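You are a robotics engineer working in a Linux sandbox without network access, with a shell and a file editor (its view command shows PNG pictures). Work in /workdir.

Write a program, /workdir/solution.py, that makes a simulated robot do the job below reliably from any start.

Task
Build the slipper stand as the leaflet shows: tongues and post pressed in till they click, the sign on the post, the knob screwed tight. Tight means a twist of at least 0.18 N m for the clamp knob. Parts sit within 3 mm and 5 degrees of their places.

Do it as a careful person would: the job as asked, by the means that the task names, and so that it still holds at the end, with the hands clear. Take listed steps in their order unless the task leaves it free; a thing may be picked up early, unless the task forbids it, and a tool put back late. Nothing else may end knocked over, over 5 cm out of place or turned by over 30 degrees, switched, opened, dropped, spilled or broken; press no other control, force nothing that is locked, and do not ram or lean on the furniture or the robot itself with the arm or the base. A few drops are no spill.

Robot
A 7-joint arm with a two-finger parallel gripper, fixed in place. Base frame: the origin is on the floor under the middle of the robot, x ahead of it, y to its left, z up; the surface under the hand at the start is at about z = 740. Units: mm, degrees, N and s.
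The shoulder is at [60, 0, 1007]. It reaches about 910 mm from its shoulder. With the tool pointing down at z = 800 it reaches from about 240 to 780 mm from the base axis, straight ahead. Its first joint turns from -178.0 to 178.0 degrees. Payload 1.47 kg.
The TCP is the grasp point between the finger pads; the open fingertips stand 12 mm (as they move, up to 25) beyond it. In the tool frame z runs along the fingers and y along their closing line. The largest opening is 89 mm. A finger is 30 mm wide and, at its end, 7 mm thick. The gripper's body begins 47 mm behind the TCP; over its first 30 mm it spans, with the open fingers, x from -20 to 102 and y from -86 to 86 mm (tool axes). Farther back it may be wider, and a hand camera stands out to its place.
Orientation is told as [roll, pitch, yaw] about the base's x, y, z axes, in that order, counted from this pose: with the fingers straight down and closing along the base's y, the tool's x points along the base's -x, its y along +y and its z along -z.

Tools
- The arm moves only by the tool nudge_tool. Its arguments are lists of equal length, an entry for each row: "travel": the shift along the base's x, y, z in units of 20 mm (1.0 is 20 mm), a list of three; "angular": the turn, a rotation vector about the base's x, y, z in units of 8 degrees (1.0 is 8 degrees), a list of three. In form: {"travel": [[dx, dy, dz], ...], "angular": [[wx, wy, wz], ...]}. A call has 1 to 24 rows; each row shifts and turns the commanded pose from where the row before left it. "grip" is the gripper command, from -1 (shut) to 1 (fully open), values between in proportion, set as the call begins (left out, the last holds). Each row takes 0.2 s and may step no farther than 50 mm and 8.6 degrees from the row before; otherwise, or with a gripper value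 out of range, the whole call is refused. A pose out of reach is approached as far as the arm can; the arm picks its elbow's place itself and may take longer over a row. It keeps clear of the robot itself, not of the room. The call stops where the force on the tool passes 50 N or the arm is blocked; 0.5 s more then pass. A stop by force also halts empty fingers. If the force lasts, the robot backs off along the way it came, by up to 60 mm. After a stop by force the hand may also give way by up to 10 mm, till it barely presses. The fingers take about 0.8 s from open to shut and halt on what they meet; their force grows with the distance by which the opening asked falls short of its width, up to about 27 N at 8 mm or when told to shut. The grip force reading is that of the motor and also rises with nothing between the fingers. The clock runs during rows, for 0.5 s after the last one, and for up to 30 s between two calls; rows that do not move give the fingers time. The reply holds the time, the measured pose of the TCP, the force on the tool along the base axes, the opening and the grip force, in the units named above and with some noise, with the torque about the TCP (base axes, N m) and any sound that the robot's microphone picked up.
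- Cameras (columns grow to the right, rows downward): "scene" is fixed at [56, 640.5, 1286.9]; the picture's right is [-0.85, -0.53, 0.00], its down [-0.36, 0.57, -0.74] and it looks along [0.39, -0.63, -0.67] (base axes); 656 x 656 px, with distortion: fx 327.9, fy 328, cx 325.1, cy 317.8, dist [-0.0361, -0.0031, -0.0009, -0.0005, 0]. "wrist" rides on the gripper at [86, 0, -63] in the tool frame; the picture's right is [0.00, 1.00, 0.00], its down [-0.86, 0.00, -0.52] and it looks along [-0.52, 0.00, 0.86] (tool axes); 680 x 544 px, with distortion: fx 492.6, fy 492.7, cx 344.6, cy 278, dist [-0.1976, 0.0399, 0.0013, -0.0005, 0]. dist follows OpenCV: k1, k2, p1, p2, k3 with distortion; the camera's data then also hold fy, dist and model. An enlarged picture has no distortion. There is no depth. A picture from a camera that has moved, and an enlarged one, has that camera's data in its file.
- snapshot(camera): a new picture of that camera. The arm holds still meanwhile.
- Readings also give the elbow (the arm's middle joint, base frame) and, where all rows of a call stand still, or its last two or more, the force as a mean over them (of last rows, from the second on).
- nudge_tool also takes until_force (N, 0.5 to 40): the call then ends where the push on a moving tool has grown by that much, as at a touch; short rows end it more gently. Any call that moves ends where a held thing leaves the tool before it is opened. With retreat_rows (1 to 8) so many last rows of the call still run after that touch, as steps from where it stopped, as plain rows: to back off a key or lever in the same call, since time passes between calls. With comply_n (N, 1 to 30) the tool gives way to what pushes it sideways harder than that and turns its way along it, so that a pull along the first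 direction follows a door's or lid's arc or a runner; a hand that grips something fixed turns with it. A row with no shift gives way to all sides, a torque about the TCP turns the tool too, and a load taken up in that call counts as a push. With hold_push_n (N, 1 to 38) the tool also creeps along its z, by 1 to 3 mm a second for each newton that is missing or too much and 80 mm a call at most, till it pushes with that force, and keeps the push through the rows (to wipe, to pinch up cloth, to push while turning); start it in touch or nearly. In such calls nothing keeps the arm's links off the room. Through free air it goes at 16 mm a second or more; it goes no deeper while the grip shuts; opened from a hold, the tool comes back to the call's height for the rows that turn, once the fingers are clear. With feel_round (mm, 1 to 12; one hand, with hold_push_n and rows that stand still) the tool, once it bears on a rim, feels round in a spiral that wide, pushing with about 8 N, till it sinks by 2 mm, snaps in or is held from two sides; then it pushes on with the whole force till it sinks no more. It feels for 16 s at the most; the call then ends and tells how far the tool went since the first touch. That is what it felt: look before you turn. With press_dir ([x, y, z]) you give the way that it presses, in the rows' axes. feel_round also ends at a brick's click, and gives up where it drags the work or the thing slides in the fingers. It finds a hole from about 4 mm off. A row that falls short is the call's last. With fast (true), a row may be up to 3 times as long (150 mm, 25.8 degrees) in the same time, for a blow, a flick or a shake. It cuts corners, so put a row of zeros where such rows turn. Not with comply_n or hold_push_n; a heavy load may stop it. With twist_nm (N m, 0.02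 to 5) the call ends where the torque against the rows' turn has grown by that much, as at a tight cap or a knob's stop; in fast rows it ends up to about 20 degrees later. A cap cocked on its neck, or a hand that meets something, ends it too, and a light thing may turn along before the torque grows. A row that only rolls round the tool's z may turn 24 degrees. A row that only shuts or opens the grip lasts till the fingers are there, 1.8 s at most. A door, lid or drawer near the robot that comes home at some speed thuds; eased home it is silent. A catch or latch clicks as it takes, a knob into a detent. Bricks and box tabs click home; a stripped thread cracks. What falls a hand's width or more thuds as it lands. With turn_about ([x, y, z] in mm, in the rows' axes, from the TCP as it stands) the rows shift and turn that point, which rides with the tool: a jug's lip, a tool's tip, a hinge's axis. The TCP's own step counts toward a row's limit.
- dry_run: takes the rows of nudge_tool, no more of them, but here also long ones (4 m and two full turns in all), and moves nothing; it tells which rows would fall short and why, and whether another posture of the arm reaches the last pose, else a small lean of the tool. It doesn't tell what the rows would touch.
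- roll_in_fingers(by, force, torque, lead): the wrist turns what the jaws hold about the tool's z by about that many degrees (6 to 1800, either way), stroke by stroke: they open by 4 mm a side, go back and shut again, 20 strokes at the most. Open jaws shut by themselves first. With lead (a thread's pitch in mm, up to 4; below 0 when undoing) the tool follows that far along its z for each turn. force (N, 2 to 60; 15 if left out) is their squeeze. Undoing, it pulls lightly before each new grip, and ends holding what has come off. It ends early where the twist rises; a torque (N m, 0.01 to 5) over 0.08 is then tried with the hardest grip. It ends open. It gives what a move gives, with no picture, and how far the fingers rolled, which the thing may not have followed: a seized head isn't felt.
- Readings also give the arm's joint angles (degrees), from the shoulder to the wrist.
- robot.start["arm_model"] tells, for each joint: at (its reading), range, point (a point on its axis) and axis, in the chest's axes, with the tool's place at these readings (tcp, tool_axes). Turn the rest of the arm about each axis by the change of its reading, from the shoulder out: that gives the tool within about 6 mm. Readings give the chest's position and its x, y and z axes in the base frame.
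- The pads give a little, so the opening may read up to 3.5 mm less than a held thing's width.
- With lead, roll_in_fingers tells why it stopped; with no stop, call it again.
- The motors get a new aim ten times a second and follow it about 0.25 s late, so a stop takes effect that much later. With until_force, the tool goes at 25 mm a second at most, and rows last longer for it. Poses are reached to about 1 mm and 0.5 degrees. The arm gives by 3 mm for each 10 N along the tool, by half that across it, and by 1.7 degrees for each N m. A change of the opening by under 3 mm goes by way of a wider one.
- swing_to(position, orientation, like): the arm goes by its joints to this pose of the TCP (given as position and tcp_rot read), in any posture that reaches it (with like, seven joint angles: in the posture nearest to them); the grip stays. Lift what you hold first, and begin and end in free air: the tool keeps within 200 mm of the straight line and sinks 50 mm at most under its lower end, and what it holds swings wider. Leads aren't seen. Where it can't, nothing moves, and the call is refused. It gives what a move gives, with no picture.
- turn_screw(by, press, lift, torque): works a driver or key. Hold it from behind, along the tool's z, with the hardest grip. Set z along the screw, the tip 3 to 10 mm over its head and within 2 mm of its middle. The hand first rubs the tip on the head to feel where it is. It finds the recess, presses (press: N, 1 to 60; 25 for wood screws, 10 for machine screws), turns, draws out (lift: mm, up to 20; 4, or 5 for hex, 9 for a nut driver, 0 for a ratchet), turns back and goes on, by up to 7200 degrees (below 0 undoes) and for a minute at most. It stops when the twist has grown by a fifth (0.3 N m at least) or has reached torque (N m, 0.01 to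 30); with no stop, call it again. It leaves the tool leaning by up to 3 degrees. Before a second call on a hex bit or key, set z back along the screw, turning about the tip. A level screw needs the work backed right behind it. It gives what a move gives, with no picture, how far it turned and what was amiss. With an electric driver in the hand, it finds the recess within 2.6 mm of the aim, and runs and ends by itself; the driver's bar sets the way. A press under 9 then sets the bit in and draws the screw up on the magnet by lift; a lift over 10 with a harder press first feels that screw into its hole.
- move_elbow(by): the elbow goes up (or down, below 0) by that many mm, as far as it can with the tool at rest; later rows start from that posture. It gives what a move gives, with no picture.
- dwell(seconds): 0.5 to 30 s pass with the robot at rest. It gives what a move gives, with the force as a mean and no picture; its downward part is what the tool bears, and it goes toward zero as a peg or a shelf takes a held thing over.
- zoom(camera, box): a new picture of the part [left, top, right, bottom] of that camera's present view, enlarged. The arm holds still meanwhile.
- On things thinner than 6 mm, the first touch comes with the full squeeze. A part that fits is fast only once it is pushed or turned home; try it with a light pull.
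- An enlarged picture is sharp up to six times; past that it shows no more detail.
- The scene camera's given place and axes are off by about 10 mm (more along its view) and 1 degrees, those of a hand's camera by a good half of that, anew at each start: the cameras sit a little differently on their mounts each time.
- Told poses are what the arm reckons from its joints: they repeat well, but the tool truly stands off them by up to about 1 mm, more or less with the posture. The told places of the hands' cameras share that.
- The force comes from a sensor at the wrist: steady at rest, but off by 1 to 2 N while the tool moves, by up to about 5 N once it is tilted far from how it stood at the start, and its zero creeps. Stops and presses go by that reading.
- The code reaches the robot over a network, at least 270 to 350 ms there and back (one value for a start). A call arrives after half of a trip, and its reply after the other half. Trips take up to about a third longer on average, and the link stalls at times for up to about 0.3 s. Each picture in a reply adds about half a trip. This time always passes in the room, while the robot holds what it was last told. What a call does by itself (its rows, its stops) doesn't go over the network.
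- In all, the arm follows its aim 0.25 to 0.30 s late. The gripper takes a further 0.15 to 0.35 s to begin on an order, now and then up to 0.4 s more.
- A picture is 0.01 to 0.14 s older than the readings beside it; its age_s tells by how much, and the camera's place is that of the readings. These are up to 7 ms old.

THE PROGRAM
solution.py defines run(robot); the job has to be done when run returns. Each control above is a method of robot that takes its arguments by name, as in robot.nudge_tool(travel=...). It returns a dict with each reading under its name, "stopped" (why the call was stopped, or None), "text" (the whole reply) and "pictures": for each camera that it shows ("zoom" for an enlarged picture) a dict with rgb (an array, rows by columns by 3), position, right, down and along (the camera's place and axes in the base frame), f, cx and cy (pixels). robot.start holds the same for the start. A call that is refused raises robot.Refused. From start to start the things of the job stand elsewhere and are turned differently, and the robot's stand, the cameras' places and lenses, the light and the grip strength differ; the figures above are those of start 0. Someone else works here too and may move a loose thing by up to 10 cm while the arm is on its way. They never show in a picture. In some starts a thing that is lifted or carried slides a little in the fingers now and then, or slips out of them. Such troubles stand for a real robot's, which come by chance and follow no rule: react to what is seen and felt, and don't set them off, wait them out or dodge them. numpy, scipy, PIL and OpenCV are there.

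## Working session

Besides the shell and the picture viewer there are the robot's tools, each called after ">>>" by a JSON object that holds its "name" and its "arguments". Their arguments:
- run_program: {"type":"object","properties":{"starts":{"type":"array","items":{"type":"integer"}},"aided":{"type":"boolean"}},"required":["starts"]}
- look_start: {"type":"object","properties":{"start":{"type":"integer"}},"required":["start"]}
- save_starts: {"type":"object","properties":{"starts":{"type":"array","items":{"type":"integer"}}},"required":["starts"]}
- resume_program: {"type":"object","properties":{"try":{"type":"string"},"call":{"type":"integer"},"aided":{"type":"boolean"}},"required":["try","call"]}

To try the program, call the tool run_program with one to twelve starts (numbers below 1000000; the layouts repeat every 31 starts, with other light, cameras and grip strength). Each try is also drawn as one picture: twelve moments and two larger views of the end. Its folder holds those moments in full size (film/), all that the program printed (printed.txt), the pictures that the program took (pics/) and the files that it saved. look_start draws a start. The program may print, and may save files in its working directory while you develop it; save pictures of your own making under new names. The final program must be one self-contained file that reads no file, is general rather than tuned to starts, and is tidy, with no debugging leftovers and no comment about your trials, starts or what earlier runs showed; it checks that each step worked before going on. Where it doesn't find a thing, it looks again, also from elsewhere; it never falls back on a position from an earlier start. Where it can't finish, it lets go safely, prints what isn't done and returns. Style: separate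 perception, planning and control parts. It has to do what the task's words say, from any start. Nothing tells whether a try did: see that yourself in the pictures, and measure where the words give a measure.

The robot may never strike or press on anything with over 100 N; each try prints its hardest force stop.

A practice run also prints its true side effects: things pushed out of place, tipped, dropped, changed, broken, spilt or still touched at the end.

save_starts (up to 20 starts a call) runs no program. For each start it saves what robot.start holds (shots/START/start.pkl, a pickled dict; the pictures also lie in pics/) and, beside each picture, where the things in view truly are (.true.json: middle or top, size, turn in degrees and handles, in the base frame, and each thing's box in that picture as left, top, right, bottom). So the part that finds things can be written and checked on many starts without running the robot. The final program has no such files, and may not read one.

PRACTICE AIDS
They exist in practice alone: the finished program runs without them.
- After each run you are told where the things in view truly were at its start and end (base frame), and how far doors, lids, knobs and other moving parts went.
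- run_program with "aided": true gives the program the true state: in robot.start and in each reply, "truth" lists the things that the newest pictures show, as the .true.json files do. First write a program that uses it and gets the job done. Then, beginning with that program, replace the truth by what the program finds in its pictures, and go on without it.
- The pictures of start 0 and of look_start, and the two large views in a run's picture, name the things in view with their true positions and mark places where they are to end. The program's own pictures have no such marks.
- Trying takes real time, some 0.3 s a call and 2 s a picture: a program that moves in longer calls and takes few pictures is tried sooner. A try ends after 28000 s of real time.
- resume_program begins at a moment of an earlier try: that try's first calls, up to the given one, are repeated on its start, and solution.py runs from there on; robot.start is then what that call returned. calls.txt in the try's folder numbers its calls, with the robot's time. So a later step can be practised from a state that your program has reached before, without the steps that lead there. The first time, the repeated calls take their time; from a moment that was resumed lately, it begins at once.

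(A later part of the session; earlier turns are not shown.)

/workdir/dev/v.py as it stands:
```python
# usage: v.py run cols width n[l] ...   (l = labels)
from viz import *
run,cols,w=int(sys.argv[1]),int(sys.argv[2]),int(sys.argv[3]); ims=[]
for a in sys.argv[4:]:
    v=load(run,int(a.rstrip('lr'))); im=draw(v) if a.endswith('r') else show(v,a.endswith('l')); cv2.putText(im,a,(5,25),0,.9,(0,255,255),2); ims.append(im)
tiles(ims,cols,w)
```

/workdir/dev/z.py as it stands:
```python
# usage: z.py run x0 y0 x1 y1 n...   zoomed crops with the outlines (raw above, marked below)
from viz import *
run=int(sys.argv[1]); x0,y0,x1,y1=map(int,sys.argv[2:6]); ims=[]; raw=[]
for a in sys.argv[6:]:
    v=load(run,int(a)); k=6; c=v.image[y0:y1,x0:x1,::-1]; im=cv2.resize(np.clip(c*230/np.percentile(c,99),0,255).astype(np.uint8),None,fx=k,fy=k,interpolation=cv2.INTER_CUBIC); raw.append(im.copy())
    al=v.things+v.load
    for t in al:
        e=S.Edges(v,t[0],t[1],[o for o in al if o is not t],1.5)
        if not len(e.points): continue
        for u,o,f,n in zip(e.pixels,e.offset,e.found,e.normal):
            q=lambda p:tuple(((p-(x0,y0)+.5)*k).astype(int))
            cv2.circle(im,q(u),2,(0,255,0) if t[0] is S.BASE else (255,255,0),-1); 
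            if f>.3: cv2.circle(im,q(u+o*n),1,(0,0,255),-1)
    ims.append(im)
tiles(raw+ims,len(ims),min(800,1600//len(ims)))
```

>>> {"name": "run_program", "arguments": {"starts": [37,31,32,33], "aided": true}}

```text
start 37: the program ran to its end; ended at 666 s after 200 calls; force stops 0; side effects: none; picture: runs/016_start37/film.png
truly, at the start (base frame, mm): slipper stand base middle [535.0, 26.0, 753.0], turned -180.0 degrees; slipper sign middle [425.0, -123.0, 758.0], turned 160.0 degrees; short tongue middle [640.0, -325.0, 746.0], turned -63.0 degrees; short tongue middle [638.0, 177.0, 746.0], turned -114.0 degrees; long tongue middle [675.0, 285.0, 746.0], turned -87.0 degrees; long tongue middle [650.0, -203.0, 746.0], turned -96.0 degrees; stand post middle [705.0, -22.0, 749.0], turned 178.0 degrees; clamp knob middle [523.0, 259.0, 754.0], turned -93.0 degrees
truly, at the end (base frame, mm): slipper stand base middle [535.0, 26.0, 753.0], turned -180.0 degrees; slipper sign middle [535.0, 26.0, 974.0], turned 180.0 degrees; short tongue middle [469.0, 67.0, 815.0], turned -1.0 degrees; short tongue middle [601.0, 68.0, 815.0], turned 179.0 degrees; long tongue middle [601.0, -16.0, 840.0], turned -179.0 degrees; long tongue middle [469.0, -17.0, 840.0], turned 1.0 degrees; stand post middle [535.0, 26.0, 876.0], turned 179.0 degrees; clamp knob middle [535.0, 26.0, 1006.0], turned -156.0 degrees
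force': 8} t: 466.6 [536.6, 25.7, 1051.2] [-0.3, -0.1, 178.4] mf: [0.02, -0.44, -0.32] w: 30.8 g: 27.6 q: [-6.3, -0.4, 9.3, 103.4, 0.4, 77.0, 4.4] 
   #190 snap
  fit feel_out knob d [ 0.1  -0.14  0.08 -1.93 -1.25  0.11] seen 0.58 agree 0.97
  fit check_base base d [-0.01  0.05 -0.02  0.    0.    0.03] seen 0.26 agree 0.93
   #191 nudge13 {'until_force': 4.0} t: 470.7 [537.2, 25.4, 1033.7] [-0.2, -0.1, 178.4] force: [0.0, -0.5, 0.5] w: 30.8 g: 28.0 q: [-6.3, -0.2, 9.2, 106.1, 0.2, 74.2, 4.4] stopped in row 12: touch STOPPED
   #192 nudge15 {'hold_push_n': 3, 'twist_nm': 0.1} t: 476.6 [535.5, 23.9, 1033.6] [0.1, 0.0, 88.5] mf: [-3.7, -3.33, 2.72] w: 30.8 g: 27.3 q: [-5.9, -0.4, 8.8, 106.4, 0.1, 74.1, 94.4] 
   #193 nudge1 {'grip': 0.054054054054053946} t: 478.4 [535.3, 23.9, 1033.6] [0.1, -0.1, 88.5] mf: [-0.16, -0.66, 0.04] w: 47.3 g: 0.2 q: [-6.0, -0.6, 8.8, 106.6, 0.2, 74.0, 94.2] 
== tighten  at call 193
   #194 nudge4 {'until_force': 6} t: 480.1 [536.5, 25.5, 1032.2] [0.1, -0.1, 88.5] mf: [0.1, -0.37, -0.19] w: 47.3 g: 0.0 q: [-5.9, -0.3, 8.9, 106.5, 0.1, 73.9, 94.4] 
   #195 roll_0 {'by': 720, 'force': 15, 'torque': 0.25, 'lead': 1.0} t: 533.0 [535.2, 25.3, 1030.8] [-0.2, 0.5, 88.6] mf: [-0.08, -0.39, -0.25] w: 44.9 g: 0.0 q: [-1.4, -0.7, 4.7, 107.2, -0.5, 73.3, 94.8] fingers rolled: 720.0 strokes: 5 
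   #196 roll_0 {'by': 720, 'force': 15, 'torque': 0.25, 'lead': 1.0} t: 587.2 [536.2, 24.9, 1028.8] [0.5, 0.6, 88.6] mf: [-0.24, 0.01, -0.39] w: 44.9 g: 0.0 q: [0.8, 0.1, 2.5, 106.5, -0.6, 74.0, 94.8] fingers rolled: 720.0 strokes: 5 
   #197 roll_0 {'by': 720, 'force': 15, 'torque': 0.25, 'lead': 1.0} t: 647.6 [535.3, 26.3, 1026.9] [1.0, -0.5, -140.9] mf: [0.23, -0.21, -0.31] w: 44.9 g: 0.1 q: [1.5, -0.6, 2.2, 107.8, -1.1, 72.7, -35.1] fingers rolled: 649.0 strokes: 6 stopped: the twist at the wrist rose to the torque asked for STOPPED
   #198 roll_0 {'by': 720, 'force': 15, 'torque': 0.25, 'lead': 1.0} t: 660.8 [535.3, 26.3, 1027.1] [1.0, -0.5, -142.7] mf: [0.2, -0.26, -0.4] w: 44.9 g: 0.1 q: [1.5, -0.6, 2.2, 107.8, -1.1, 72.7, -33.3] fingers rolled: 1.0 strokes: 2 stopped: the twist at the wrist rose to the torque asked for STOPPED
   #199 nudge6  t: 662.9 [535.0, 25.9, 1081.9] [1.0, -0.5, -142.7] mf: [0.11, -0.37, -0.29] w: 45.1 g: 0.0 q: [1.5, -0.7, 2.2, 98.8, -1.1, 81.7, -33.5] 
   #200 nudge10  t: 666.0 [450.2, 0.3, 1125.4] [0.1, 35.7, -179.9] mf: [0.17, -0.3, -0.27] w: 45.1 g: 0.0 q: [-4.2, -44.0, 3.2, 142.3, 4.0, 46.0, -3.0] 
the stand is built

start 31: the program ran to its end; ended at 803 s after 266 calls; force stops 0; side effects: none; picture: runs/016_start31/film.png
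truly, at the start (base frame, mm): slipper stand base middle [685.0, 95.0, 753.0], turned -82.0 degrees; slipper sign middle [476.0, -49.0, 758.0], turned 147.0 degrees; short tongue middle [680.0, -199.0, 746.0], turned -79.0 degrees; short tongue middle [703.0, 280.0, 746.0], turned -92.0 degrees; long tongue middle [626.0, 367.0, 746.0], turned -77.0 degrees; long tongue middle [715.0, -101.0, 746.0], turned -97.0 degrees; stand post middle [812.0, 107.0, 749.0], turned 179.0 degrees; clamp knob middle [498.0, 245.0, 754.0], turned -51.0 degrees; small nine tile middle [550.0, 455.0, 749.0], turned -78.0 degrees; small zero tile middle [550.0, 530.0, 749.0], turned -155.0 degrees; small two tile middle [625.0, 455.0, 749.0], turned -65.0 degrees
truly, at the end (base frame, mm): slipper stand base middle [684.0, 95.0, 753.0], turned -83.0 degrees; slipper sign middle [476.0, -49.0, 758.0], turned 147.0 degrees; short tongue middle [680.0, -199.0, 746.0], turned -79.0 degrees; short tongue middle [703.0, 280.0, 746.0], turned -92.0 degrees; long tongue middle [718.0, 166.0, 840.0], turned -83.0 degrees; long tongue middle [735.0, 35.0, 840.0], turned -83.0 degrees; stand post middle [812.0, 107.0, 749.0], turned 179.0 degrees; clamp knob middle [498.0, 245.0, 754.0], turned -51.0 degrees
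 -47.5] 
   #256 nudge11  t: 760.8 [401.2, 313.2, 981.8] [0.2, 31.0, -59.9] mf: [0.44, 0.2, -0.58] w: 70.0 q: [-108.6, 3.0, 138.3, 121.3, 32.3, 64.8, -105.3] 
   #257 snap
  find_parts 3.2s [('post', None), ('short tongue', ([683.2, -197.7, 746.3], [-0.0, -1.0, -0.0])), ('short tongue', ([705.6, 280.9, 746.3], [0.0, -1.0, -0.0])), ('sign', ([477.8, -48.3, 758.4], [-0.0, -0.0, 1.0])), ('knob', ([499.7, 245.5, 754.3], [0.0, -0.0, 1.0]))]
   #258 nudge15  t: 768.9 [692.4, -28.1, 982.2] [-0.2, 30.8, -150.0] mf: [0.96, -0.22, -0.69] w: 70.0 q: [-138.8, -25.6, 122.8, 101.8, 55.7, 51.0, -71.0] 
   #259 snap
  find_parts 3.6s [('post', None), ('short tongue', ([683.2, -197.7, 746.3], [-0.0, -1.0, -0.0])), ('short tongue', ([705.6, 280.9, 746.3], [0.0, -1.0, -0.0])), ('sign', ([477.8, -48.3, 758.4], [-0.0, -0.0, 1.0])), ('knob', ([499.7, 245.5, 754.3], [0.0, -0.0, 1.0]))]
   #260 nudge10  t: 776.3 [631.1, -276.3, 982.3] [-0.1, 31.0, 179.9] mf: [0.84, -0.24, -0.7] w: 70.0 q: [-154.6, -28.9, 114.9, 103.5, 59.5, 49.2, -65.9] 
   #261 snap
  find_parts 4.0s [('post', None), ('short tongue', ([682.3, -197.7, 746.3], [-0.0, -1.0, -0.0])), ('short tongue', ([705.6, 280.9, 746.3], [0.0, -1.0, -0.0])), ('sign', ([477.8, -48.3, 758.4], [-0.0, -0.0, 1.0])), ('knob', ([499.7, 245.5, 754.3], [0.0, -0.0, 1.0]))]
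   #262 nudge16  t: 785.3 [658.2, 228.7, 981.7] [0.5, 31.3, -119.9] mf: [0.68, 0.02, -0.87] w: 70.0 q: [-124.8, -24.8, 132.4, 98.6, 53.4, 52.4, -75.9] 
   #263 snap
  find_parts 4.2s [('post', None), ('short tongue', ([682.3, -197.7, 746.3], [-0.0, -1.0, -0.0])), ('short tongue', ([705.7, 280.9, 746.3], [0.0, -1.0, -0.0])), ('sign', ([477.8, -48.3, 758.4], [-0.0, -0.0, 1.0])), ('knob', ([499.7, 245.5, 754.3], [0.0, -0.0, 1.0]))]
   #264 nudge10  t: 793.2 [532.1, 458.5, 982.0] [-0.3, 30.9, -90.2] mf: [0.59, 0.2, -0.77] w: 70.0 q: [-113.5, -27.9, 142.9, 90.0, 50.8, 58.2, -79.3] 
   #265 snap
  find_parts 5.0s [('post', None), ('short tongue', ([682.3, -197.7, 746.3], [-0.0, -1.0, -0.0])), ('short tongue', ([705.7, 280.9, 746.3], [0.0, -1.0, -0.0])), ('sign', ([477.8, -48.3, 758.4], [-0.0, -0.0, 1.0])), ('knob', ([499.7, 245.5, 754.3], [0.0, -0.0, 1.0]))]
setback: no post is to be seen
   #266 nudge16  t: 803.1 [450.2, 0.1, 1126.1] [0.1, 36.0, -179.8] mf: [0.62, -0.44, -0.89] w: 70.0 q: [-144.1, 49.8, 155.3, 140.6, -33.5, 53.4, 25.7] 
not done: mounting the post, mounting the short tongue, mounting the short tongue, mounting the sign, mounting the knob, tightening the knob

start 32: the program ran to its end; ended at 500 s after 225 calls; force stops 0; side effects: none; picture: runs/016_start32/film.png
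truly, at the start (base frame, mm): slipper stand base middle [639.0, -98.0, 753.0], turned -88.0 degrees; slipper sign middle [476.0, -254.0, 758.0], turned -101.0 degrees; short tongue middle [631.0, -406.0, 746.0], turned -73.0 degrees; short tongue middle [573.0, 91.0, 746.0], turned -103.0 degrees; long tongue middle [753.0, 143.0, 746.0], turned -85.0 degrees; long tongue middle [649.0, -313.0, 746.0], turned -91.0 degrees; stand post middle [750.0, -121.0, 749.0], turned -179.0 degrees; clamp knob middle [695.0, 221.0, 754.0], turned 167.0 degrees; small nine tile middle [500.0, 255.0, 749.0], turned -78.0 degrees; small two tile middle [575.0, 255.0, 749.0], turned -65.0 degrees
truly, at the end (base frame, mm): slipper stand base middle [639.0, -98.0, 753.0], turned -88.0 degrees; slipper sign middle [476.0, -254.0, 758.0], turned -101.0 degrees; short tongue middle [520.0, -456.0, 746.0], turned -59.0 degrees; short tongue middle [573.0, 91.0, 746.0], turned -103.0 degrees; long tongue middle [683.0, -162.0, 840.0], turned -86.0 degrees; long tongue middle [678.0, -30.0, 840.0], turned -87.0 degrees; stand post middle [639.0, -98.0, 876.0], turned -88.0 degrees; clamp knob middle [695.0, 221.0, 754.0], turned 167.0 degrees
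ow 1 
   #216 nudge24  t: 485.9 [517.0, -421.9, 822.7] [0.2, -0.2, -148.9] force: [0.2, -0.3, 0.1] w: 70.1 q: [-175.3, -82.2, 89.1, 82.2, 82.2, 91.7, -108.9] out of reach, approached as far as the arm can: row 21 (row 21: joint 1 at its end (1 is at the shoulder); short by 18.0 mm and 0.0 degrees) 
   #217 move_0 {'by': 250} t: 487.1 [517.0, -421.4, 823.5] [0.2, -0.1, -148.9] force: [0.1, 0.0, 0.1] w: 70.1 q: [-175.2, -79.7, 91.7, 82.4, 79.5, 89.5, -108.6] out of reach, approached as far as the arm can: row 1 
   #218 move_0 {'by': 250} t: 488.4 [517.0, -421.5, 823.4] [0.2, -0.2, -148.9] force: [0.0, -0.2, 0.2] w: 70.1 q: [-175.2, -79.8, 91.6, 82.4, 79.5, 89.5, -108.6] out of reach, approached as far as the arm can: row 1 
   #219 nudge4  t: 489.6 [517.0, -421.5, 823.4] [0.2, -0.2, -148.9] force: [0.0, -0.1, 0.1] w: 70.1 q: [-175.2, -79.8, 91.6, 82.4, 79.5, 89.5, -108.6] out of reach, approached as far as the arm can: row 1 (row 1: joint 1 at its end (1 is at the shoulder); short by 19.0 mm and 0.0 degrees) 
   #220 move_0 {'by': 250} t: 490.8 [517.0, -421.5, 823.4] [0.2, -0.2, -148.9] force: [0.2, -0.2, 0.2] w: 70.1 q: [-175.2, -79.8, 91.6, 82.4, 79.5, 89.5, -108.6] out of reach, approached as far as the arm can: row 1 
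   #221 move_0 {'by': 250} t: 492.0 [517.0, -421.4, 823.4] [0.2, -0.2, -148.9] force: [-0.1, -0.2, 0.1] w: 70.1 q: [-175.2, -79.8, 91.6, 82.4, 79.5, 89.5, -108.6] out of reach, approached as far as the arm can: row 1 
   #222 nudge4  t: 493.2 [517.0, -421.5, 823.4] [0.2, -0.2, -148.9] force: [-0.1, -0.2, 0.0] w: 70.1 q: [-175.2, -79.8, 91.6, 82.4, 79.5, 89.5, -108.6] out of reach, approached as far as the arm can: row 1 (row 1: joint 1 at its end (1 is at the shoulder); short by 19.0 mm and 0.0 degrees) 
   #223 move_0 {'by': 250} t: 494.3 [517.0, -421.5, 823.4] [0.2, -0.2, -148.9] force: [0.0, -0.2, 0.1] w: 70.1 q: [-175.2, -79.8, 91.6, 82.4, 79.5, 89.5, -108.6] out of reach, approached as far as the arm can: row 1 
setback: the arm does not reach its goal
   #224 move_0 {'by': 250} t: 495.5 [517.0, -421.4, 823.4] [0.2, -0.2, -148.9] force: [0.1, -0.1, 0.2] w: 70.1 q: [-175.2, -79.8, 91.6, 82.4, 79.5, 89.5, -108.6] out of reach, approached as far as the arm can: row 1 
   #225 nudge17  t: 500.0 [449.4, 0.1, 1125.7] [0.0, 36.1, -179.7] mf: [-0.28, 0.12, -0.12] w: 70.1 q: [-96.5, -86.1, 35.0, 135.3, 76.7, 104.0, -54.6] 
not done: mounting the short tongue, mounting the short tongue, mounting the sign, mounting the knob, tightening the knob

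start 33: the program ran to its end; ended at 284 s after 109 calls; force stops 0; side effects: none; picture: runs/016_start33/film.png
truly, at the start (base frame, mm): slipper stand base middle [635.0, -105.0, 753.0], turned -86.0 degrees; slipper sign middle [434.0, -35.0, 758.0], turned -164.0 degrees; short tongue middle [567.0, -419.0, 746.0], turned -85.0 degrees; short tongue middle [652.0, 67.0, 746.0], turned -86.0 degrees; long tongue middle [644.0, 150.0, 746.0], turned -84.0 degrees; long tongue middle [664.0, -299.0, 746.0], turned -98.0 degrees; stand post middle [755.0, -111.0, 749.0], turned -180.0 degrees; clamp knob middle [435.0, 64.0, 754.0], turned 32.0 degrees; small nine tile middle [500.0, 255.0, 749.0], turned -78.0 degrees; small two tile middle [575.0, 255.0, 749.0], turned -65.0 degrees; small zero tile middle [500.0, 330.0, 749.0], turned -155.0 degrees; small six tile middle [575.0, 330.0, 749.0], turned -105.0 degrees; small seven tile middle [500.0, 400.0, 749.0], turned -70.0 degrees
truly, at the end (base frame, mm): slipper stand base middle [635.0, -106.0, 753.0], turned -86.0 degrees; slipper sign middle [434.0, -35.0, 758.0], turned -164.0 degrees; short tongue middle [567.0, -419.0, 746.0], turned -85.0 degrees; short tongue middle [651.0, 67.0, 746.0], turned -86.0 degrees; long tongue middle [722.0, -21.0, 760.0], turned 6.0 degrees; long tongue middle [682.0, -168.0, 840.0], turned -85.0 degrees; stand post middle [761.0, -111.0, 749.0], turned 178.0 degrees; clamp knob middle [435.0, 64.0, 754.0], turned 32.0 degrees
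 140.9, -10.0, 45.5, 3.0] 
   #97 snap
   #98 nudge9  t: 253.4 [450.0, -0.7, 1125.2] [-0.3, 36.4, 179.7] mf: [0.09, -0.01, 0.55] w: 0.0 g: 16.1 q: [-0.5, -44.5, 0.2, 143.0, 0.6, 45.1, -0.3] 
   #99 snap
   #100 nudge10  t: 257.1 [381.3, 238.6, 1125.9] [0.2, 35.7, -147.9] mf: [-0.98, 0.56, 0.89] w: 0.0 g: 16.1 q: [21.3, -42.9, 12.7, 140.7, 10.7, 45.9, -3.6] 
   #101 snap
  fit find_base_again base d [-0.27  0.07 -0.    0.    0.    0.01] seen 0.66 agree 0.83
  find_parts 3.6s [('long tongue', ([718.9, -22.9, 766.7], [-1.0, -0.0, 0.0])), ('post', ([763.6, -81.3, 749.7], [0.0, -1.0, 0.0])), ('short tongue', ([569.0, -420.7, 746.7], [-0.0, -1.0, -0.0])), ('short tongue', ([653.9, 66.8, 746.7], [-0.0, -1.0, 0.0])), ('sign', ([434.0, -36.4, 758.7], [0.0, 0.0, 1.0])), ('knob', ([435.5, 62.7, 754.7], [-0.0, 0.0, 1.0]))]
== mount long tongue at call 101
  relay 0.9s None
setback: there is no way to take the long tongue
== recover  at call 101
   #102 nudge8 {'until_force': 15} t: 266.0 [381.3, 238.5, 1185.9] [0.1, 35.7, -147.9] mf: [-0.79, 0.45, 0.93] w: 0.0 g: 16.3 q: [20.4, -41.1, 11.8, 129.9, 9.4, 54.9, -3.1] 
   #103 nudge5  t: 268.1 [381.8, 238.7, 1125.9] [0.0, 36.1, -148.0] mf: [-0.65, 0.32, 0.85] w: 0.0 g: 16.4 q: [21.4, -43.1, 12.6, 141.1, 10.8, 45.3, -3.6] 
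   #104 snap
   #105 nudge10  t: 272.0 [449.9, -0.0, 1126.3] [-0.1, 35.9, 179.9] mf: [0.0, -0.17, 0.66] w: 0.0 g: 16.4 q: [-0.2, -44.2, 0.1, 142.4, 0.3, 45.9, -0.2] 
   #106 snap
   #107 nudge10  t: 275.8 [381.1, -238.4, 1125.1] [0.0, 35.9, 147.9] mf: [0.49, -0.62, 0.2] w: 0.0 g: 15.8 q: [-22.1, -43.0, -12.1, 141.1, -10.2, 45.4, 3.2] 
   #108 snap
  fit find_base_again base d [-0.21  0.15 -0.    0.    0.   -0.05] seen 0.66 agree 0.86
  find_parts 3.2s [('long tongue', ([718.8, -23.0, 766.7], [-1.0, -0.0, -0.0])), ('post', ([763.5, -80.7, 749.7], [0.0, -1.0, 0.0])), ('short tongue', ([569.0, -420.7, 746.7], [-0.0, -1.0, -0.0])), ('short tongue', ([654.6, 66.8, 746.7], [-0.0, -1.0, -0.0])), ('sign', ([436.1, -35.9, 758.7], [0.0, 0.0, 1.0])), ('knob', ([435.5, 62.3, 754.7], [-0.0, 0.0, 1.0]))]
== mount long tongue at call 108
  relay 0.6s None
setback: there is no way to take the long tongue
   #109 nudge10  t: 283.4 [450.6, -0.2, 1125.9] [0.3, 36.0, -179.7] mf: [-0.02, 0.12, 0.42] w: 0.0 g: 16.2 q: [-0.3, -44.1, 0.2, 142.4, 0.2, 45.7, -0.4] 
not done: mounting the long tongue, mounting the post, mounting the short tongue, mounting the short tongue, mounting the sign, mounting the knob, tightening the knob
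```

```bash
cd /workdir; cat > dev/log.sh <<'EOF'
#!/bin/bash
# usage: log.sh run_start from to  (call numbers); compact log
d=$(ls -d /workdir/runs/$(printf %03d ${1%%_*})_start*${1#*_} 2>/dev/null | head -1)
awk -v a=$2 -v b=$3 '{ if (match($0,/^   #[0-9]+/)) n=substr($0,5,RLENGTH-4)+0; if (n>=a && n<=b) print }' $d/printed.txt | grep -v ' snap$' | sed -E "s/ +/ /g; s/'//g; s/until_force/uf/; s/stopped in row [0-9]+: touch //; s/ t: [0-9.]+//; s/nudge/n/; s/ g: [0-9.]+//; s/([0-9]\.[0-9]{2})[0-9]+/\1/g" | cut -c1-${4:-190}
EOF
sed -i "s|def rundir(n): .*|def rundir(n):\n    a,b=str(n).split('_'); return f'/workdir/runs/{int(a):03d}_start{b}'|" dev/viz.py
sed -i "s/run,cols,w=int(sys.argv\[1\])/run,cols,w=sys.argv[1]/" dev/v.py; sed -i "s/run=int(sys.argv\[1\])/run=sys.argv[1]/" dev/z.py
grep -E "^   #.*q:" runs/016_start32/printed.txt | sed -E 's/^ +(#[0-9]+ [a-z_]+[0-9]+).* t: [0-9.]+ (\[[^]]*\]) (\[[^]]*\]).*q: (\[[^]]*\]).*/\1 \2 \3 \4/' | awk '$2!="nudge1" && $2!="nudge4" && $2!="nudge5" && $2 != "nudge6"' | head -70; grep -n -E "setback|==" runs/016_start32/printed.txt | head -30
```

```text
#1 nudge23 [381.8, 238.6, 1124.6] [0.0, 35.8, -147.9] [42.6, -41.8, -3.5, 141.1, -9.2, 45.3, 11.6]
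#3 nudge10 [449.7, -0.7, 1124.9] [-0.2, 36.4, 179.9] [21.2, -46.5, -15.6, 142.4, -20.4, 47.7, 15.7]
#5 nudge9 [381.4, -238.4, 1125.4] [0.3, 35.7, 148.0] [-0.6, -47.9, -26.6, 139.5, -30.7, 51.2, 19.0]
#7 nudge12 [617.5, -52.9, 937.8] [-0.1, 31.3, 110.7] [8.2, 13.1, -4.3, 111.0, -37.4, 52.5, 95.8]
#9 nudge21 [601.1, -148.4, 937.6] [-0.2, 31.0, -129.6] [-35.4, 14.3, 11.2, 109.5, 34.6, 53.5, -95.6]
#11 nudge10 [662.3, -99.3, 945.1] [-0.1, 5.0, -169.0] [-11.5, 24.7, 1.9, 89.0, 1.2, 61.7, -21.4]
#13 nudge13 [542.7, -123.8, 919.1] [0.2, 44.8, -169.2] [-19.9, -4.4, 5.3, 141.1, 86.1, 17.7, -104.2]
#16 nudge13 [792.8, 144.0, 811.2] [0.0, 15.2, -175.1] [19.7, 56.8, -14.0, 62.8, 13.1, 46.7, 0.8]
#19 nudge10 [793.3, 143.3, 767.1] [0.0, 15.0, -175.1] [19.2, 61.1, -13.1, 62.3, 13.4, 43.0, 0.7]
#22 nudge24 [321.0, -476.9, 801.9] [0.0, 15.1, 28.1] [-5.2, 46.6, -58.9, 108.1, 31.3, 50.1, 75.4]
#23 nudge2 [321.2, -476.4, 801.6] [0.1, 15.0, 28.3] [-5.2, 46.5, -58.8, 108.2, 31.3, 50.0, 75.3]
#25 nudge8 [322.0, -477.2, 772.3] [0.0, 14.8, 28.3] [-6.9, 49.6, -56.2, 108.1, 34.6, 47.3, 74.0]
#29 nudge24 [318.7, -469.4, 864.6] [-19.4, 37.5, -176.7] [-63.5, 30.5, -15.6, 98.6, 47.4, 77.0, -110.1]
#30 nudge7 [323.7, -478.2, 812.3] [-0.5, 48.1, -152.2] [-67.6, 37.9, -12.8, 98.1, 55.8, 75.2, -137.5]
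#33 nudge10 [322.3, -478.7, 767.2] [0.1, 48.3, -151.7] [-68.5, 43.2, -11.5, 97.2, 57.7, 72.4, -141.4]
#36 nudge24 [599.9, -233.0, 916.2] [-23.5, -34.2, 44.8] [-16.1, 11.7, -10.1, 122.1, 66.9, 24.6, 59.7]
#37 nudge7 [611.4, -167.3, 930.3] [-0.1, -42.2, 2.2] [-7.6, 7.4, -7.4, 127.2, 70.1, 12.8, 98.1]
#41 nudge12 [660.9, -165.3, 883.4] [2.1, -42.4, 1.8] [-9.8, 20.5, -4.3, 116.0, 80.1, 13.9, 89.5]
#42 nudge3 [661.9, -163.9, 880.8] [1.5, -42.7, 2.4] [-9.9, 21.0, -3.7, 115.7, 81.9, 13.3, 87.4]
#46 nudge24 [565.2, -251.7, 847.8] [-3.2, 16.3, 170.6] [-21.8, 18.6, -6.5, 118.8, 20.8, 29.7, -35.7]
#47 nudge7 [688.0, -316.5, 812.0] [-0.2, 15.3, 178.7] [-24.2, 46.7, -5.7, 79.0, 16.7, 41.8, -37.5]
#50 nudge9 [688.9, -316.0, 766.9] [0.0, 14.7, 178.7] [-24.3, 51.4, -5.2, 78.3, 16.9, 38.2, -37.9]
#53 nudge24 [373.5, -474.6, 801.1] [-0.2, 15.1, 32.2] [-9.2, 44.9, -50.5, 102.0, 23.9, 50.1, 81.2]
#55 nudge9 [373.7, -474.9, 767.8] [-0.2, 15.0, 32.2] [-11.1, 48.1, -47.7, 102.1, 26.0, 46.7, 80.7]
#59 nudge24 [370.2, -466.4, 864.3] [-19.3, 37.8, -173.1] [-67.4, 33.2, -4.6, 93.7, 43.7, 74.6, -105.6]
#60 nudge7 [374.7, -475.1, 813.5] [-0.4, 47.8, -148.4] [-72.4, 40.2, -0.3, 93.5, 49.5, 71.0, -131.9]
#63 nudge9 [375.2, -476.5, 768.1] [0.4, 48.0, -147.4] [-72.7, 45.7, 0.4, 91.9, 50.4, 68.2, -135.6]
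#66 nudge24 [566.3, -196.2, 926.9] [-34.9, -16.6, 81.8] [-41.3, 3.6, 16.1, 129.7, 56.4, 27.0, 30.9]
#67 nudge12 [607.1, -34.1, 930.6] [-0.4, -42.1, 2.3] [-19.8, 3.6, 24.0, 136.4, 57.9, -3.2, 122.6]
#71 nudge12 [656.1, -32.8, 881.6] [1.1, -42.2, 2.3] [-30.6, 21.0, 37.0, 125.9, 59.2, -11.3, 114.5]
#72 nudge3 [656.9, -31.8, 881.0] [0.7, -42.5, 2.6] [-32.5, 22.0, 39.5, 125.9, 58.7, -12.8, 114.1]
#76 nudge24 [749.2, -117.1, 811.8] [0.1, 0.1, 91.2] [-17.8, 59.5, 16.7, 53.5, -15.5, 69.0, 85.4]
#79 nudge10 [749.6, -116.8, 766.2] [0.0, 0.1, 90.7] [-18.8, 63.2, 18.3, 54.8, -18.2, 64.4, 87.1]
#82 nudge21 [494.9, -407.8, 802.0] [-0.1, -0.4, 40.1] [-47.7, 35.2, 5.2, 96.3, -3.5, 48.6, 98.9]
#84 nudge10 [494.9, -407.9, 766.8] [-0.1, -0.2, 40.1] [-47.0, 38.8, 4.4, 96.6, -3.6, 44.6, 98.9]
#88 nudge24 [487.7, -411.9, 880.9] [-6.9, 45.8, -148.8] [-102.7, 53.0, 59.9, 93.3, 2.7, 58.5, -90.2]
#92 nudge9 [489.8, -415.5, 770.6] [0.1, 47.8, -139.7] [-99.3, 65.0, 54.2, 92.0, -1.4, 50.6, -102.0]
#95 nudge24 [594.1, -143.7, 918.9] [-23.1, -34.7, 45.5] [-60.9, 6.9, 47.5, 131.9, 62.8, 11.6, 67.8]
#96 nudge7 [568.6, -101.8, 929.7] [-0.1, -41.9, 2.3] [-56.1, -3.0, 49.8, 138.4, 77.2, 7.6, 97.9]
#100 nudge12 [617.0, -98.8, 880.7] [0.5, -41.9, 2.0] [-59.6, 22.1, 59.3, 130.2, 67.3, -11.6, 97.3]
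#104 nudge15 [667.5, -397.9, 813.0] [0.2, -15.1, 17.5] [-51.0, 58.8, 26.2, 60.9, -11.8, 54.9, 130.2]
#107 nudge9 [666.1, -397.3, 767.7] [0.0, -15.2, 17.5] [-51.8, 62.7, 27.1, 62.3, -14.5, 50.2, 130.7]
#110 nudge7 [511.3, -443.5, 803.1] [0.1, -15.0, 35.8] [-74.7, 46.9, 34.1, 86.8, -11.9, 51.3, 101.5]
#111 nudge8 [511.0, -443.1, 862.8] [0.1, -15.0, 35.8] [-75.1, 41.6, 35.1, 84.8, -8.9, 57.9, 101.2]
#112 nudge19 [382.1, -238.3, 1125.6] [0.0, 36.1, 147.9] [-76.7, -48.1, 26.7, 138.9, 38.9, 54.9, -34.0]
#114 nudge9 [450.4, 0.2, 1125.0] [0.2, 35.9, -179.7] [-74.4, -70.3, 37.9, 136.8, 63.3, 80.6, -47.4]
#116 move_0 [450.3, -0.1, 1125.0] [0.1, 35.9, -179.8] [-74.4, -70.2, 37.9, 136.8, 63.3, 80.6, -47.4]
#117 nudge9 [380.7, 238.0, 1125.9] [0.3, 35.9, -147.8] [-65.1, -90.8, 34.6, 133.6, 79.5, 107.4, -49.9]
#120 move_0 [380.7, 237.9, 1125.9] [0.3, 35.9, -147.9] [-65.1, -90.7, 34.6, 133.6, 79.5, 107.3, -49.9]
#121 nudge24 [516.4, -420.6, 824.1] [-0.2, 0.1, -149.0] [-175.4, -79.1, 92.2, 82.3, 78.9, 89.5, -108.4]
#122 move_0 [516.5, -420.5, 824.1] [-0.2, 0.1, -149.0] [-175.4, -79.1, 92.2, 82.3, 78.9, 89.5, -108.4]
#123 move_0 [516.5, -420.5, 824.1] [-0.2, 0.1, -149.0] [-175.4, -79.1, 92.2, 82.3, 78.9, 89.5, -108.4]
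#125 move_0 [516.5, -420.5, 824.0] [-0.2, 0.1, -149.0] [-175.4, -79.1, 92.2, 82.3, 78.9, 89.5, -108.4]
#126 move_0 [516.5, -420.5, 824.0] [-0.2, 0.1, -149.0] [-175.4, -79.1, 92.2, 82.3, 78.9, 89.5, -108.4]
#128 move_0 [518.1, -420.0, 823.4] [-0.2, 0.1, -149.0] [-175.5, -79.2, 92.3, 82.0, 79.0, 89.5, -108.2]
#129 nudge8 [519.1, -418.9, 841.6] [-0.2, 0.1, -149.0] [-175.5, -77.7, 91.3, 81.3, 77.7, 90.8, -107.8]
#130 move_0 [519.0, -418.9, 841.3] [-0.2, 0.1, -149.0] [-175.5, -77.7, 91.3, 81.4, 77.7, 90.8, -107.8]
#131 nudge14 [381.8, -238.2, 1125.6] [0.2, 36.0, 148.2] [-127.2, -78.4, 38.0, 134.2, 74.2, 96.8, -57.1]
#133 move_0 [382.0, -238.3, 1125.4] [0.1, 35.9, 148.2] [-79.6, -49.1, 28.3, 138.5, 41.1, 56.6, -36.0]
#134 nudge9 [449.2, -0.2, 1125.3] [0.2, 36.0, -180.0] [-72.9, -69.5, 37.7, 137.1, 62.2, 79.2, -46.5]
#136 move_0 [449.2, -0.2, 1125.3] [0.2, 36.0, 180.0] [-72.9, -69.5, 37.7, 137.1, 62.2, 79.2, -46.5]
#137 nudge9 [381.5, 238.4, 1126.1] [0.2, 36.0, -147.7] [-65.3, -90.7, 34.7, 133.6, 79.8, 107.4, -50.1]
#139 move_0 [381.6, 238.5, 1126.0] [0.2, 36.0, -147.7] [-65.3, -90.7, 34.7, 133.6, 79.8, 107.4, -50.1]
#140 nudge24 [515.8, -421.3, 823.2] [-0.1, 0.2, -149.1] [-175.4, -78.9, 92.5, 82.5, 78.8, 89.1, -108.5]
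#141 move_0 [515.8, -421.2, 823.2] [0.0, 0.2, -149.1] [-175.3, -78.9, 92.5, 82.6, 78.8, 89.0, -108.6]
#142 move_0 [515.8, -421.2, 823.2] [0.0, 0.2, -149.1] [-175.3, -78.9, 92.5, 82.6, 78.8, 89.0, -108.6]
#144 move_0 [517.2, -420.9, 823.2] [0.0, 0.2, -149.1] [-175.4, -78.9, 92.6, 82.4, 78.8, 89.0, -108.3]
#145 move_0 [517.2, -420.9, 823.2] [0.0, 0.2, -149.1] [-175.4, -78.9, 92.6, 82.4, 78.8, 89.0, -108.3]
#147 move_0 [519.1, -420.8, 822.3] [0.0, 0.2, -149.1] [-175.5, -79.0, 92.7, 82.0, 78.9, 89.0, -108.1]
#148 nudge8 [519.8, -419.7, 840.9] [0.0, 0.2, -148.6] [-175.6, -77.4, 91.7, 81.3, 77.5, 90.3, -108.1]
19:== mount long tongue at call 14
45:== plug  at call 35
59:== mount long tongue at call 44
85:== plug  at call 65
99:== mount post at call 74
124:== plug  at call 94
137:== mount short tongue at call 102
148:setback: the short tongue slipped out of the fingers
149:== recover  at call 110
160:== mount short tongue at call 118
172:setback: the arm does not reach its goal
173:== recover  at call 128
186:== mount short tongue at call 138
197:setback: the arm does not reach its goal
198:== recover  at call 147
211:== mount short tongue at call 157
222:setback: the arm does not reach its goal
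223:== recover  at call 166
236:== mount short tongue at call 176
247:setback: the arm does not reach its goal
248:== recover  at call 185
261:== mount short tongue at call 195
272:setback: the arm does not reach its goal
273:== recover  at call 204
286:== mount short tongue at call 214
297:setback: the arm does not reach its goal
```

```bash
cd /workdir; dev/log.sh 16_33 44 76 200
```

```text
 #44 n1 {grip: 0.75} [622.6, -174.1, 920.5] [0.6, -43.2, 5.1] mf: [0.07, -0.03, 0.75] w: 77.9 q: [-5.4, 10.9, -12.0, 123.7, 76.0, 17.9, 89.5] 
 #45 n24 [678.9, 141.1, 821.8] [-4.1, 1.0, 175.0] force: [-0.4, 0.1, -0.2] w: 77.9 q: [11.4, 39.2, 0.5, 86.3, 4.3, 52.5, 14.2] 
 #46 n4 [678.3, 152.8, 808.8] [0.1, 0.1, -174.3] mf: [-0.23, -0.16, -0.04] w: 77.9 q: [13.4, 42.2, 0.7, 82.8, -0.7, 54.9, 8.6] 
 fit sight long tongue d [ 0.61 0.01 -1.71 0. -0.04 -0. ] seen 1.00 agree 0.87
 #48 n4 [675.7, 152.6, 794.1] [0.1, 0.1, -173.8] mf: [-0.32, 0.08, -0.02] w: 77.9 q: [13.4, 42.9, 0.8, 84.2, -0.8, 52.8, 8.2] 
 #49 n9 {uf: 5} [676.2, 152.0, 764.0] [0.0, -0.1, -174.0] mf: [-0.51, 0.11, -0.12] w: 77.9 q: [13.2, 46.0, 0.8, 84.1, -0.7, 49.9, 8.2] 
 #50 n1 {grip: -1.0} [676.3, 152.1, 764.3] [0.0, 0.0, -174.0] mf: [-0.38, 0.02, -0.03] w: 52.4 q: [13.2, 46.0, 0.8, 84.1, -0.7, 49.9, 8.3] 
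 #51 n5 [676.8, 151.6, 794.6] [0.0, 0.0, -174.0] mf: [-0.42, 0.07, -0.76] w: 52.4 q: [13.2, 43.2, 0.9, 83.7, -0.7, 53.1, 8.2] 
 #52 n23 [453.9, -320.6, 799.2] [-0.1, -0.3, 68.0] mf: [-0.4, -0.08, -1.03] w: 52.0 q: [-11.7, 24.0, -28.6, 119.0, 17.7, 41.0, 60.3] 
 fit feel_out long tongue d [-1.14 2.27 -0.38 0.38 0.32 0.32] seen 0.36 agree 0.99
 #54 n9 {uf: 3.0} [454.4, -320.7, 764.4] [-0.1, -0.3, 68.0] force: [-0.1, -0.1, 0.5] w: 52.0 q: [-13.5, 28.5, -26.2, 119.1, 21.1, 36.8, 58.0] STOPPED
 #55 n1 {grip: 0.53} [454.4, -320.7, 764.3] [-0.1, -0.3, 68.0] mf: [-0.27, 0.02, 0.02] w: 68.0 q: [-13.5, 28.5, -26.2, 119.1, 21.1, 36.8, 58.0] 
 #56 n5 [454.0, -320.8, 809.5] [-0.1, -0.3, 68.0] mf: [-0.62, 0.09, -0.07] w: 68.0 q: [-11.2, 22.8, -29.3, 118.8, 16.8, 42.3, 60.9] 
 #57 n1 {grip: 0.75} [454.0, -320.8, 809.4] [-0.1, -0.3, 68.0] mf: [-0.58, -0.1, -0.17] w: 77.9 q: [-11.2, 22.8, -29.3, 118.8, 16.8, 42.3, 60.9] 
 #58 n24 [450.4, -323.3, 812.2] [-18.3, 39.5, -137.0] force: [-1.8, 0.6, 1.0] w: 77.9 q: [-55.7, 37.1, 1.7, 95.7, 34.0, 77.4, -120.5] 
 #59 n5 [453.2, -325.7, 812.8] [-0.2, 48.2, -112.7] mf: [-1.92, 0.78, 1.09] w: 77.9 q: [-60.7, 39.8, 5.7, 93.6, 35.8, 79.7, -140.1] 
 fit sight long tongue d [-0.21 0. 1.66 -0. -0.21 0. ] seen 0.84 agree 0.99
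 #61 n4 [452.3, -328.4, 797.7] [-0.2, 48.2, -112.1] mf: [-2.02, 0.52, 0.93] w: 77.9 q: [-60.7, 41.9, 5.7, 92.7, 35.4, 79.0, -141.1] 
 #62 n9 {uf: 5} [452.1, -328.3, 767.4] [0.4, 48.0, -111.7] mf: [-2.01, 0.5, 1.06] w: 77.9 q: [-60.6, 45.1, 5.8, 92.5, 35.6, 76.1, -143.1] 
 #63 n1 {grip: -1.0} [451.9, -328.6, 767.4] [0.2, 47.9, -111.9] mf: [-2.13, 0.53, 1.1] w: 52.0 q: [-60.5, 45.0, 5.7, 92.5, 35.5, 76.0, -142.9] 
 #64 n5 [452.4, -328.8, 797.1] [0.2, 47.8, -111.8] mf: [-2.06, 0.76, 0.32] w: 52.0 q: [-60.8, 41.7, 5.8, 93.0, 35.3, 78.4, -141.3] 
== plug at call 64
 #65 n24 [561.3, -144.3, 906.5] [-35.5, -9.3, 107.3] force: [-1.0, 0.5, 0.5] w: 52.0 q: [-37.2, 4.6, 14.1, 130.1, 54.6, 34.5, 9.0] 
 #66 n15 [600.2, -44.6, 929.8] [-0.9, -41.8, 6.3] mf: [-0.15, 0.35, 1.03] w: 0.0 q: [-19.9, 2.3, 21.9, 135.6, 67.4, 1.5, 108.8] stopped in row 15: the held thing left the tool; the commanded pose is n
setback: the long tongue slipped out of the fingers
== recover at call 66
 #67 n8 {uf: 15} [600.4, -44.6, 990.0] [-0.9, -41.9, 6.3] mf: [-0.36, -0.19, 0.57] w: 0.0 q: [-23.1, -6.3, 20.9, 136.7, 41.8, 9.8, 133.7] 
 #68 n23 [381.8, -238.2, 1126.1] [0.2, 35.9, 148.2] mf: [0.34, -0.65, -0.11] w: 0.0 q: [-22.7, -42.8, -11.5, 140.9, -9.6, 45.5, 2.7] 
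 #70 n10 [449.5, 0.2, 1125.1] [0.1, 35.9, 179.7] mf: [-0.25, -0.08, 0.61] w: 0.0 q: [-1.1, -44.2, 1.0, 142.6, 0.8, 45.8, -0.3] 
 #72 n9 [381.2, 237.9, 1125.4] [0.1, 36.1, -147.6] mf: [-1.13, 0.31, 0.81] w: 0.0 q: [21.1, -43.2, 12.7, 141.2, 11.3, 45.4, -4.5] 
 fit find_base_again base d [-0.07 0.19 0.01 0. 0. -0.08] seen 0.65 agree 0.85
 find_parts 2.5s [(long tongue, ([719.1, -23.3, 766.7], [-1.0, -0.0, -0.0])), (post, ([763.8, -81.6, 749.7], [0.0, -1.0, 0.0])), (short tongue, ([569.1, -420.5, 746.7], [-0.0, -1.0, -0.0])), (short to
== mount long tongue at call 73
 relay 0.5s None
setback: there is no way to take the long tongue
== recover at call 73
 #74 n8 {uf: 15} [381.3, 238.1, 1186.2] [0.1, 36.1, -147.7] mf: [-0.97, 0.06, 0.68] w: 0.0 q: [20.2, -41.4, 11.8, 130.3, 10.0, 54.5, -3.9] 
 #75 n5 [381.6, 237.9, 1125.1] [0.1, 36.0, -148.1] mf: [-0.72, -0.14, 0.82] w: 0.0 q: [20.9, -43.1, 13.0, 141.1, 11.1, 45.5, -3.7] 
```

View /workdir/runs/016_start33/film.png

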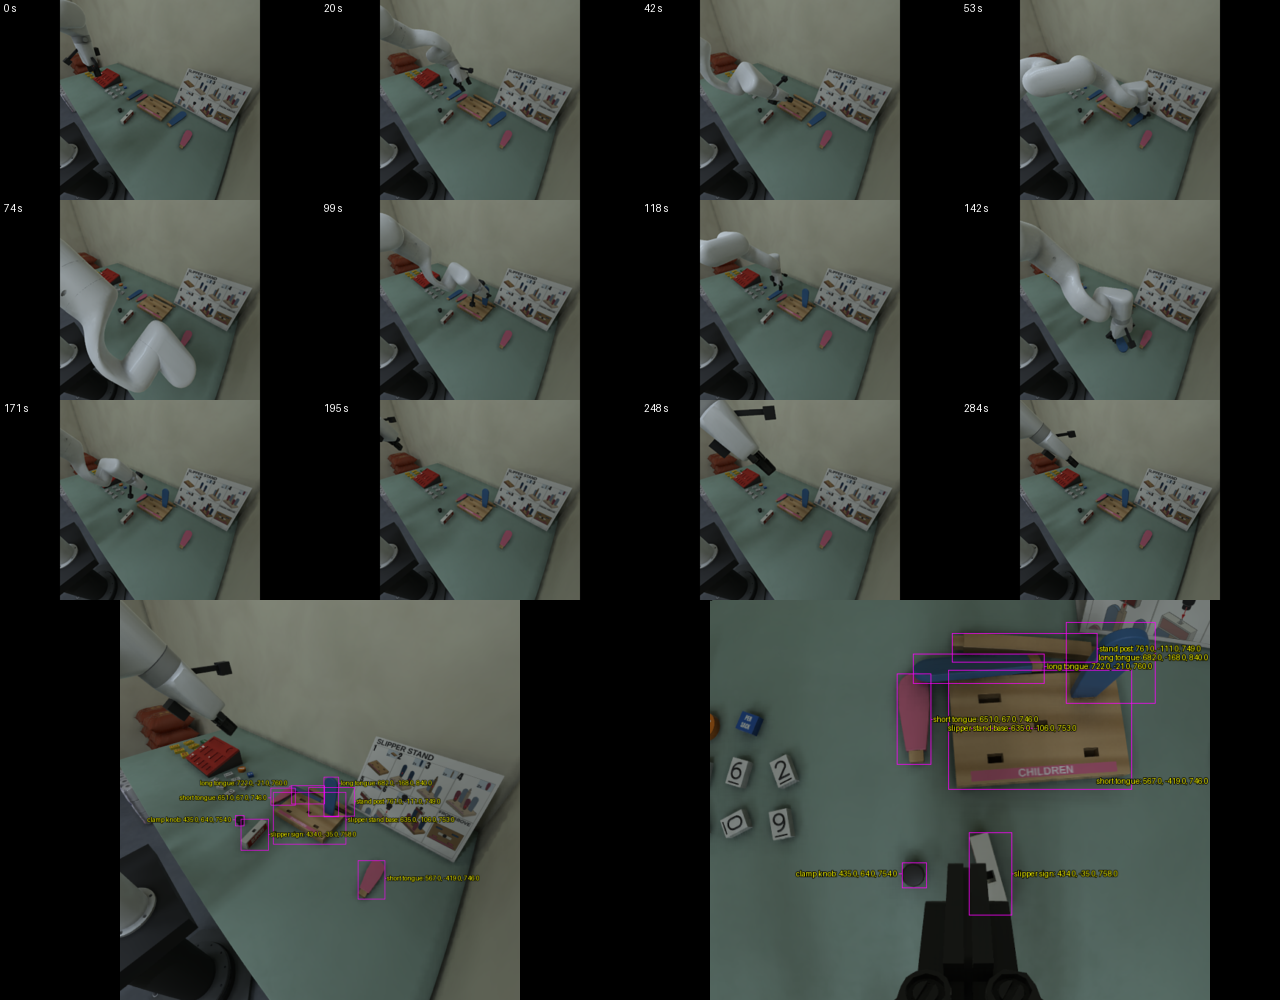

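```bash
cd /workdir; grep -n -E "find_parts|setback|==" runs/016_start31/printed.txt | head -8 | cut -c1-420; cd dev; python3 v.py 16_31 3 520 2r 4r 8r 10r 12r 14r 4l 8l 12l
```

```text
8:  find_parts 1.7s [('long tongue', ([630.4, 367.4, 746.0], [0.0, -1.0, -0.0])), ('long tongue', ([723.1, -99.5, 746.0], [-0.0, -1.0, 0.0])), ('post', None), ('short tongue', ([681.1, -199.8, 746.0], [-0.0, -1.0, -0.0])), ('short tongue', ([707.9, 283.6, 746.0], [0.0, -1.0, 0.0])), ('sign', ([476.8, -49.5, 758.0], [-0.0, -0.0, 1.0])), ('knob', ([500.0, 244.3, 754.0], [-0.0, 0.0, 1.0]))]
18:  find_parts 3.7s [('long tongue', ([717.9, -100.8, 746.3], [0.0, -1.0, -0.0])), ('long tongue', ([630.8, 368.3, 746.3], [0.0, -1.0, 0.0])), ('post', ([813.6, 107.2, 749.3], [-0.0, -1.0, 0.0])), ('short tongue', ([682.7, -197.9, 746.3], [-0.0, -1.0, -0.0])), ('short tongue', ([704.6, 280.7, 746.3], [0.0, -1.0, -0.0])), ('sign', ([478.1, -48.3, 758.3], [-0.0, -0.0, 1.0])), ('knob', ([500.5, 245.8, 754.3], [-0.0, -0
20:== mount long tongue at call 15
45:== plug  at call 35
58:== mount long tongue at call 43
84:== plug  at call 64
97:== mount post at call 72
99:setback: there is no way to take the postTraceback (most recent call last):
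  File "/workdir/dev/v.py", line 5, in <module>
    v=load(run,int(a.rstrip('lr'))); im=draw(v) if a.endswith('r') else show(v,a.endswith('l')); cv2.putText(im,a,(5,25),0,.9,(0,255,255),2); ims.append(im)
  File "/workdir/dev/viz.py", line 25, in load
    d=pickle.load(open(f'{rundir(run)}/v{n:03d}.pkl','rb')); cam=S.Camera(); cam.mount=d['mount']; cam.table_tint=d['tint']
                  ~~~~^^^^^^^^^^^^^^^^^^^^^^^^^^^^^^^^^^^^
FileNotFoundError: [Errno 2] No such file or directory: '/workdir/runs/016_start31/v012.pkl'
```

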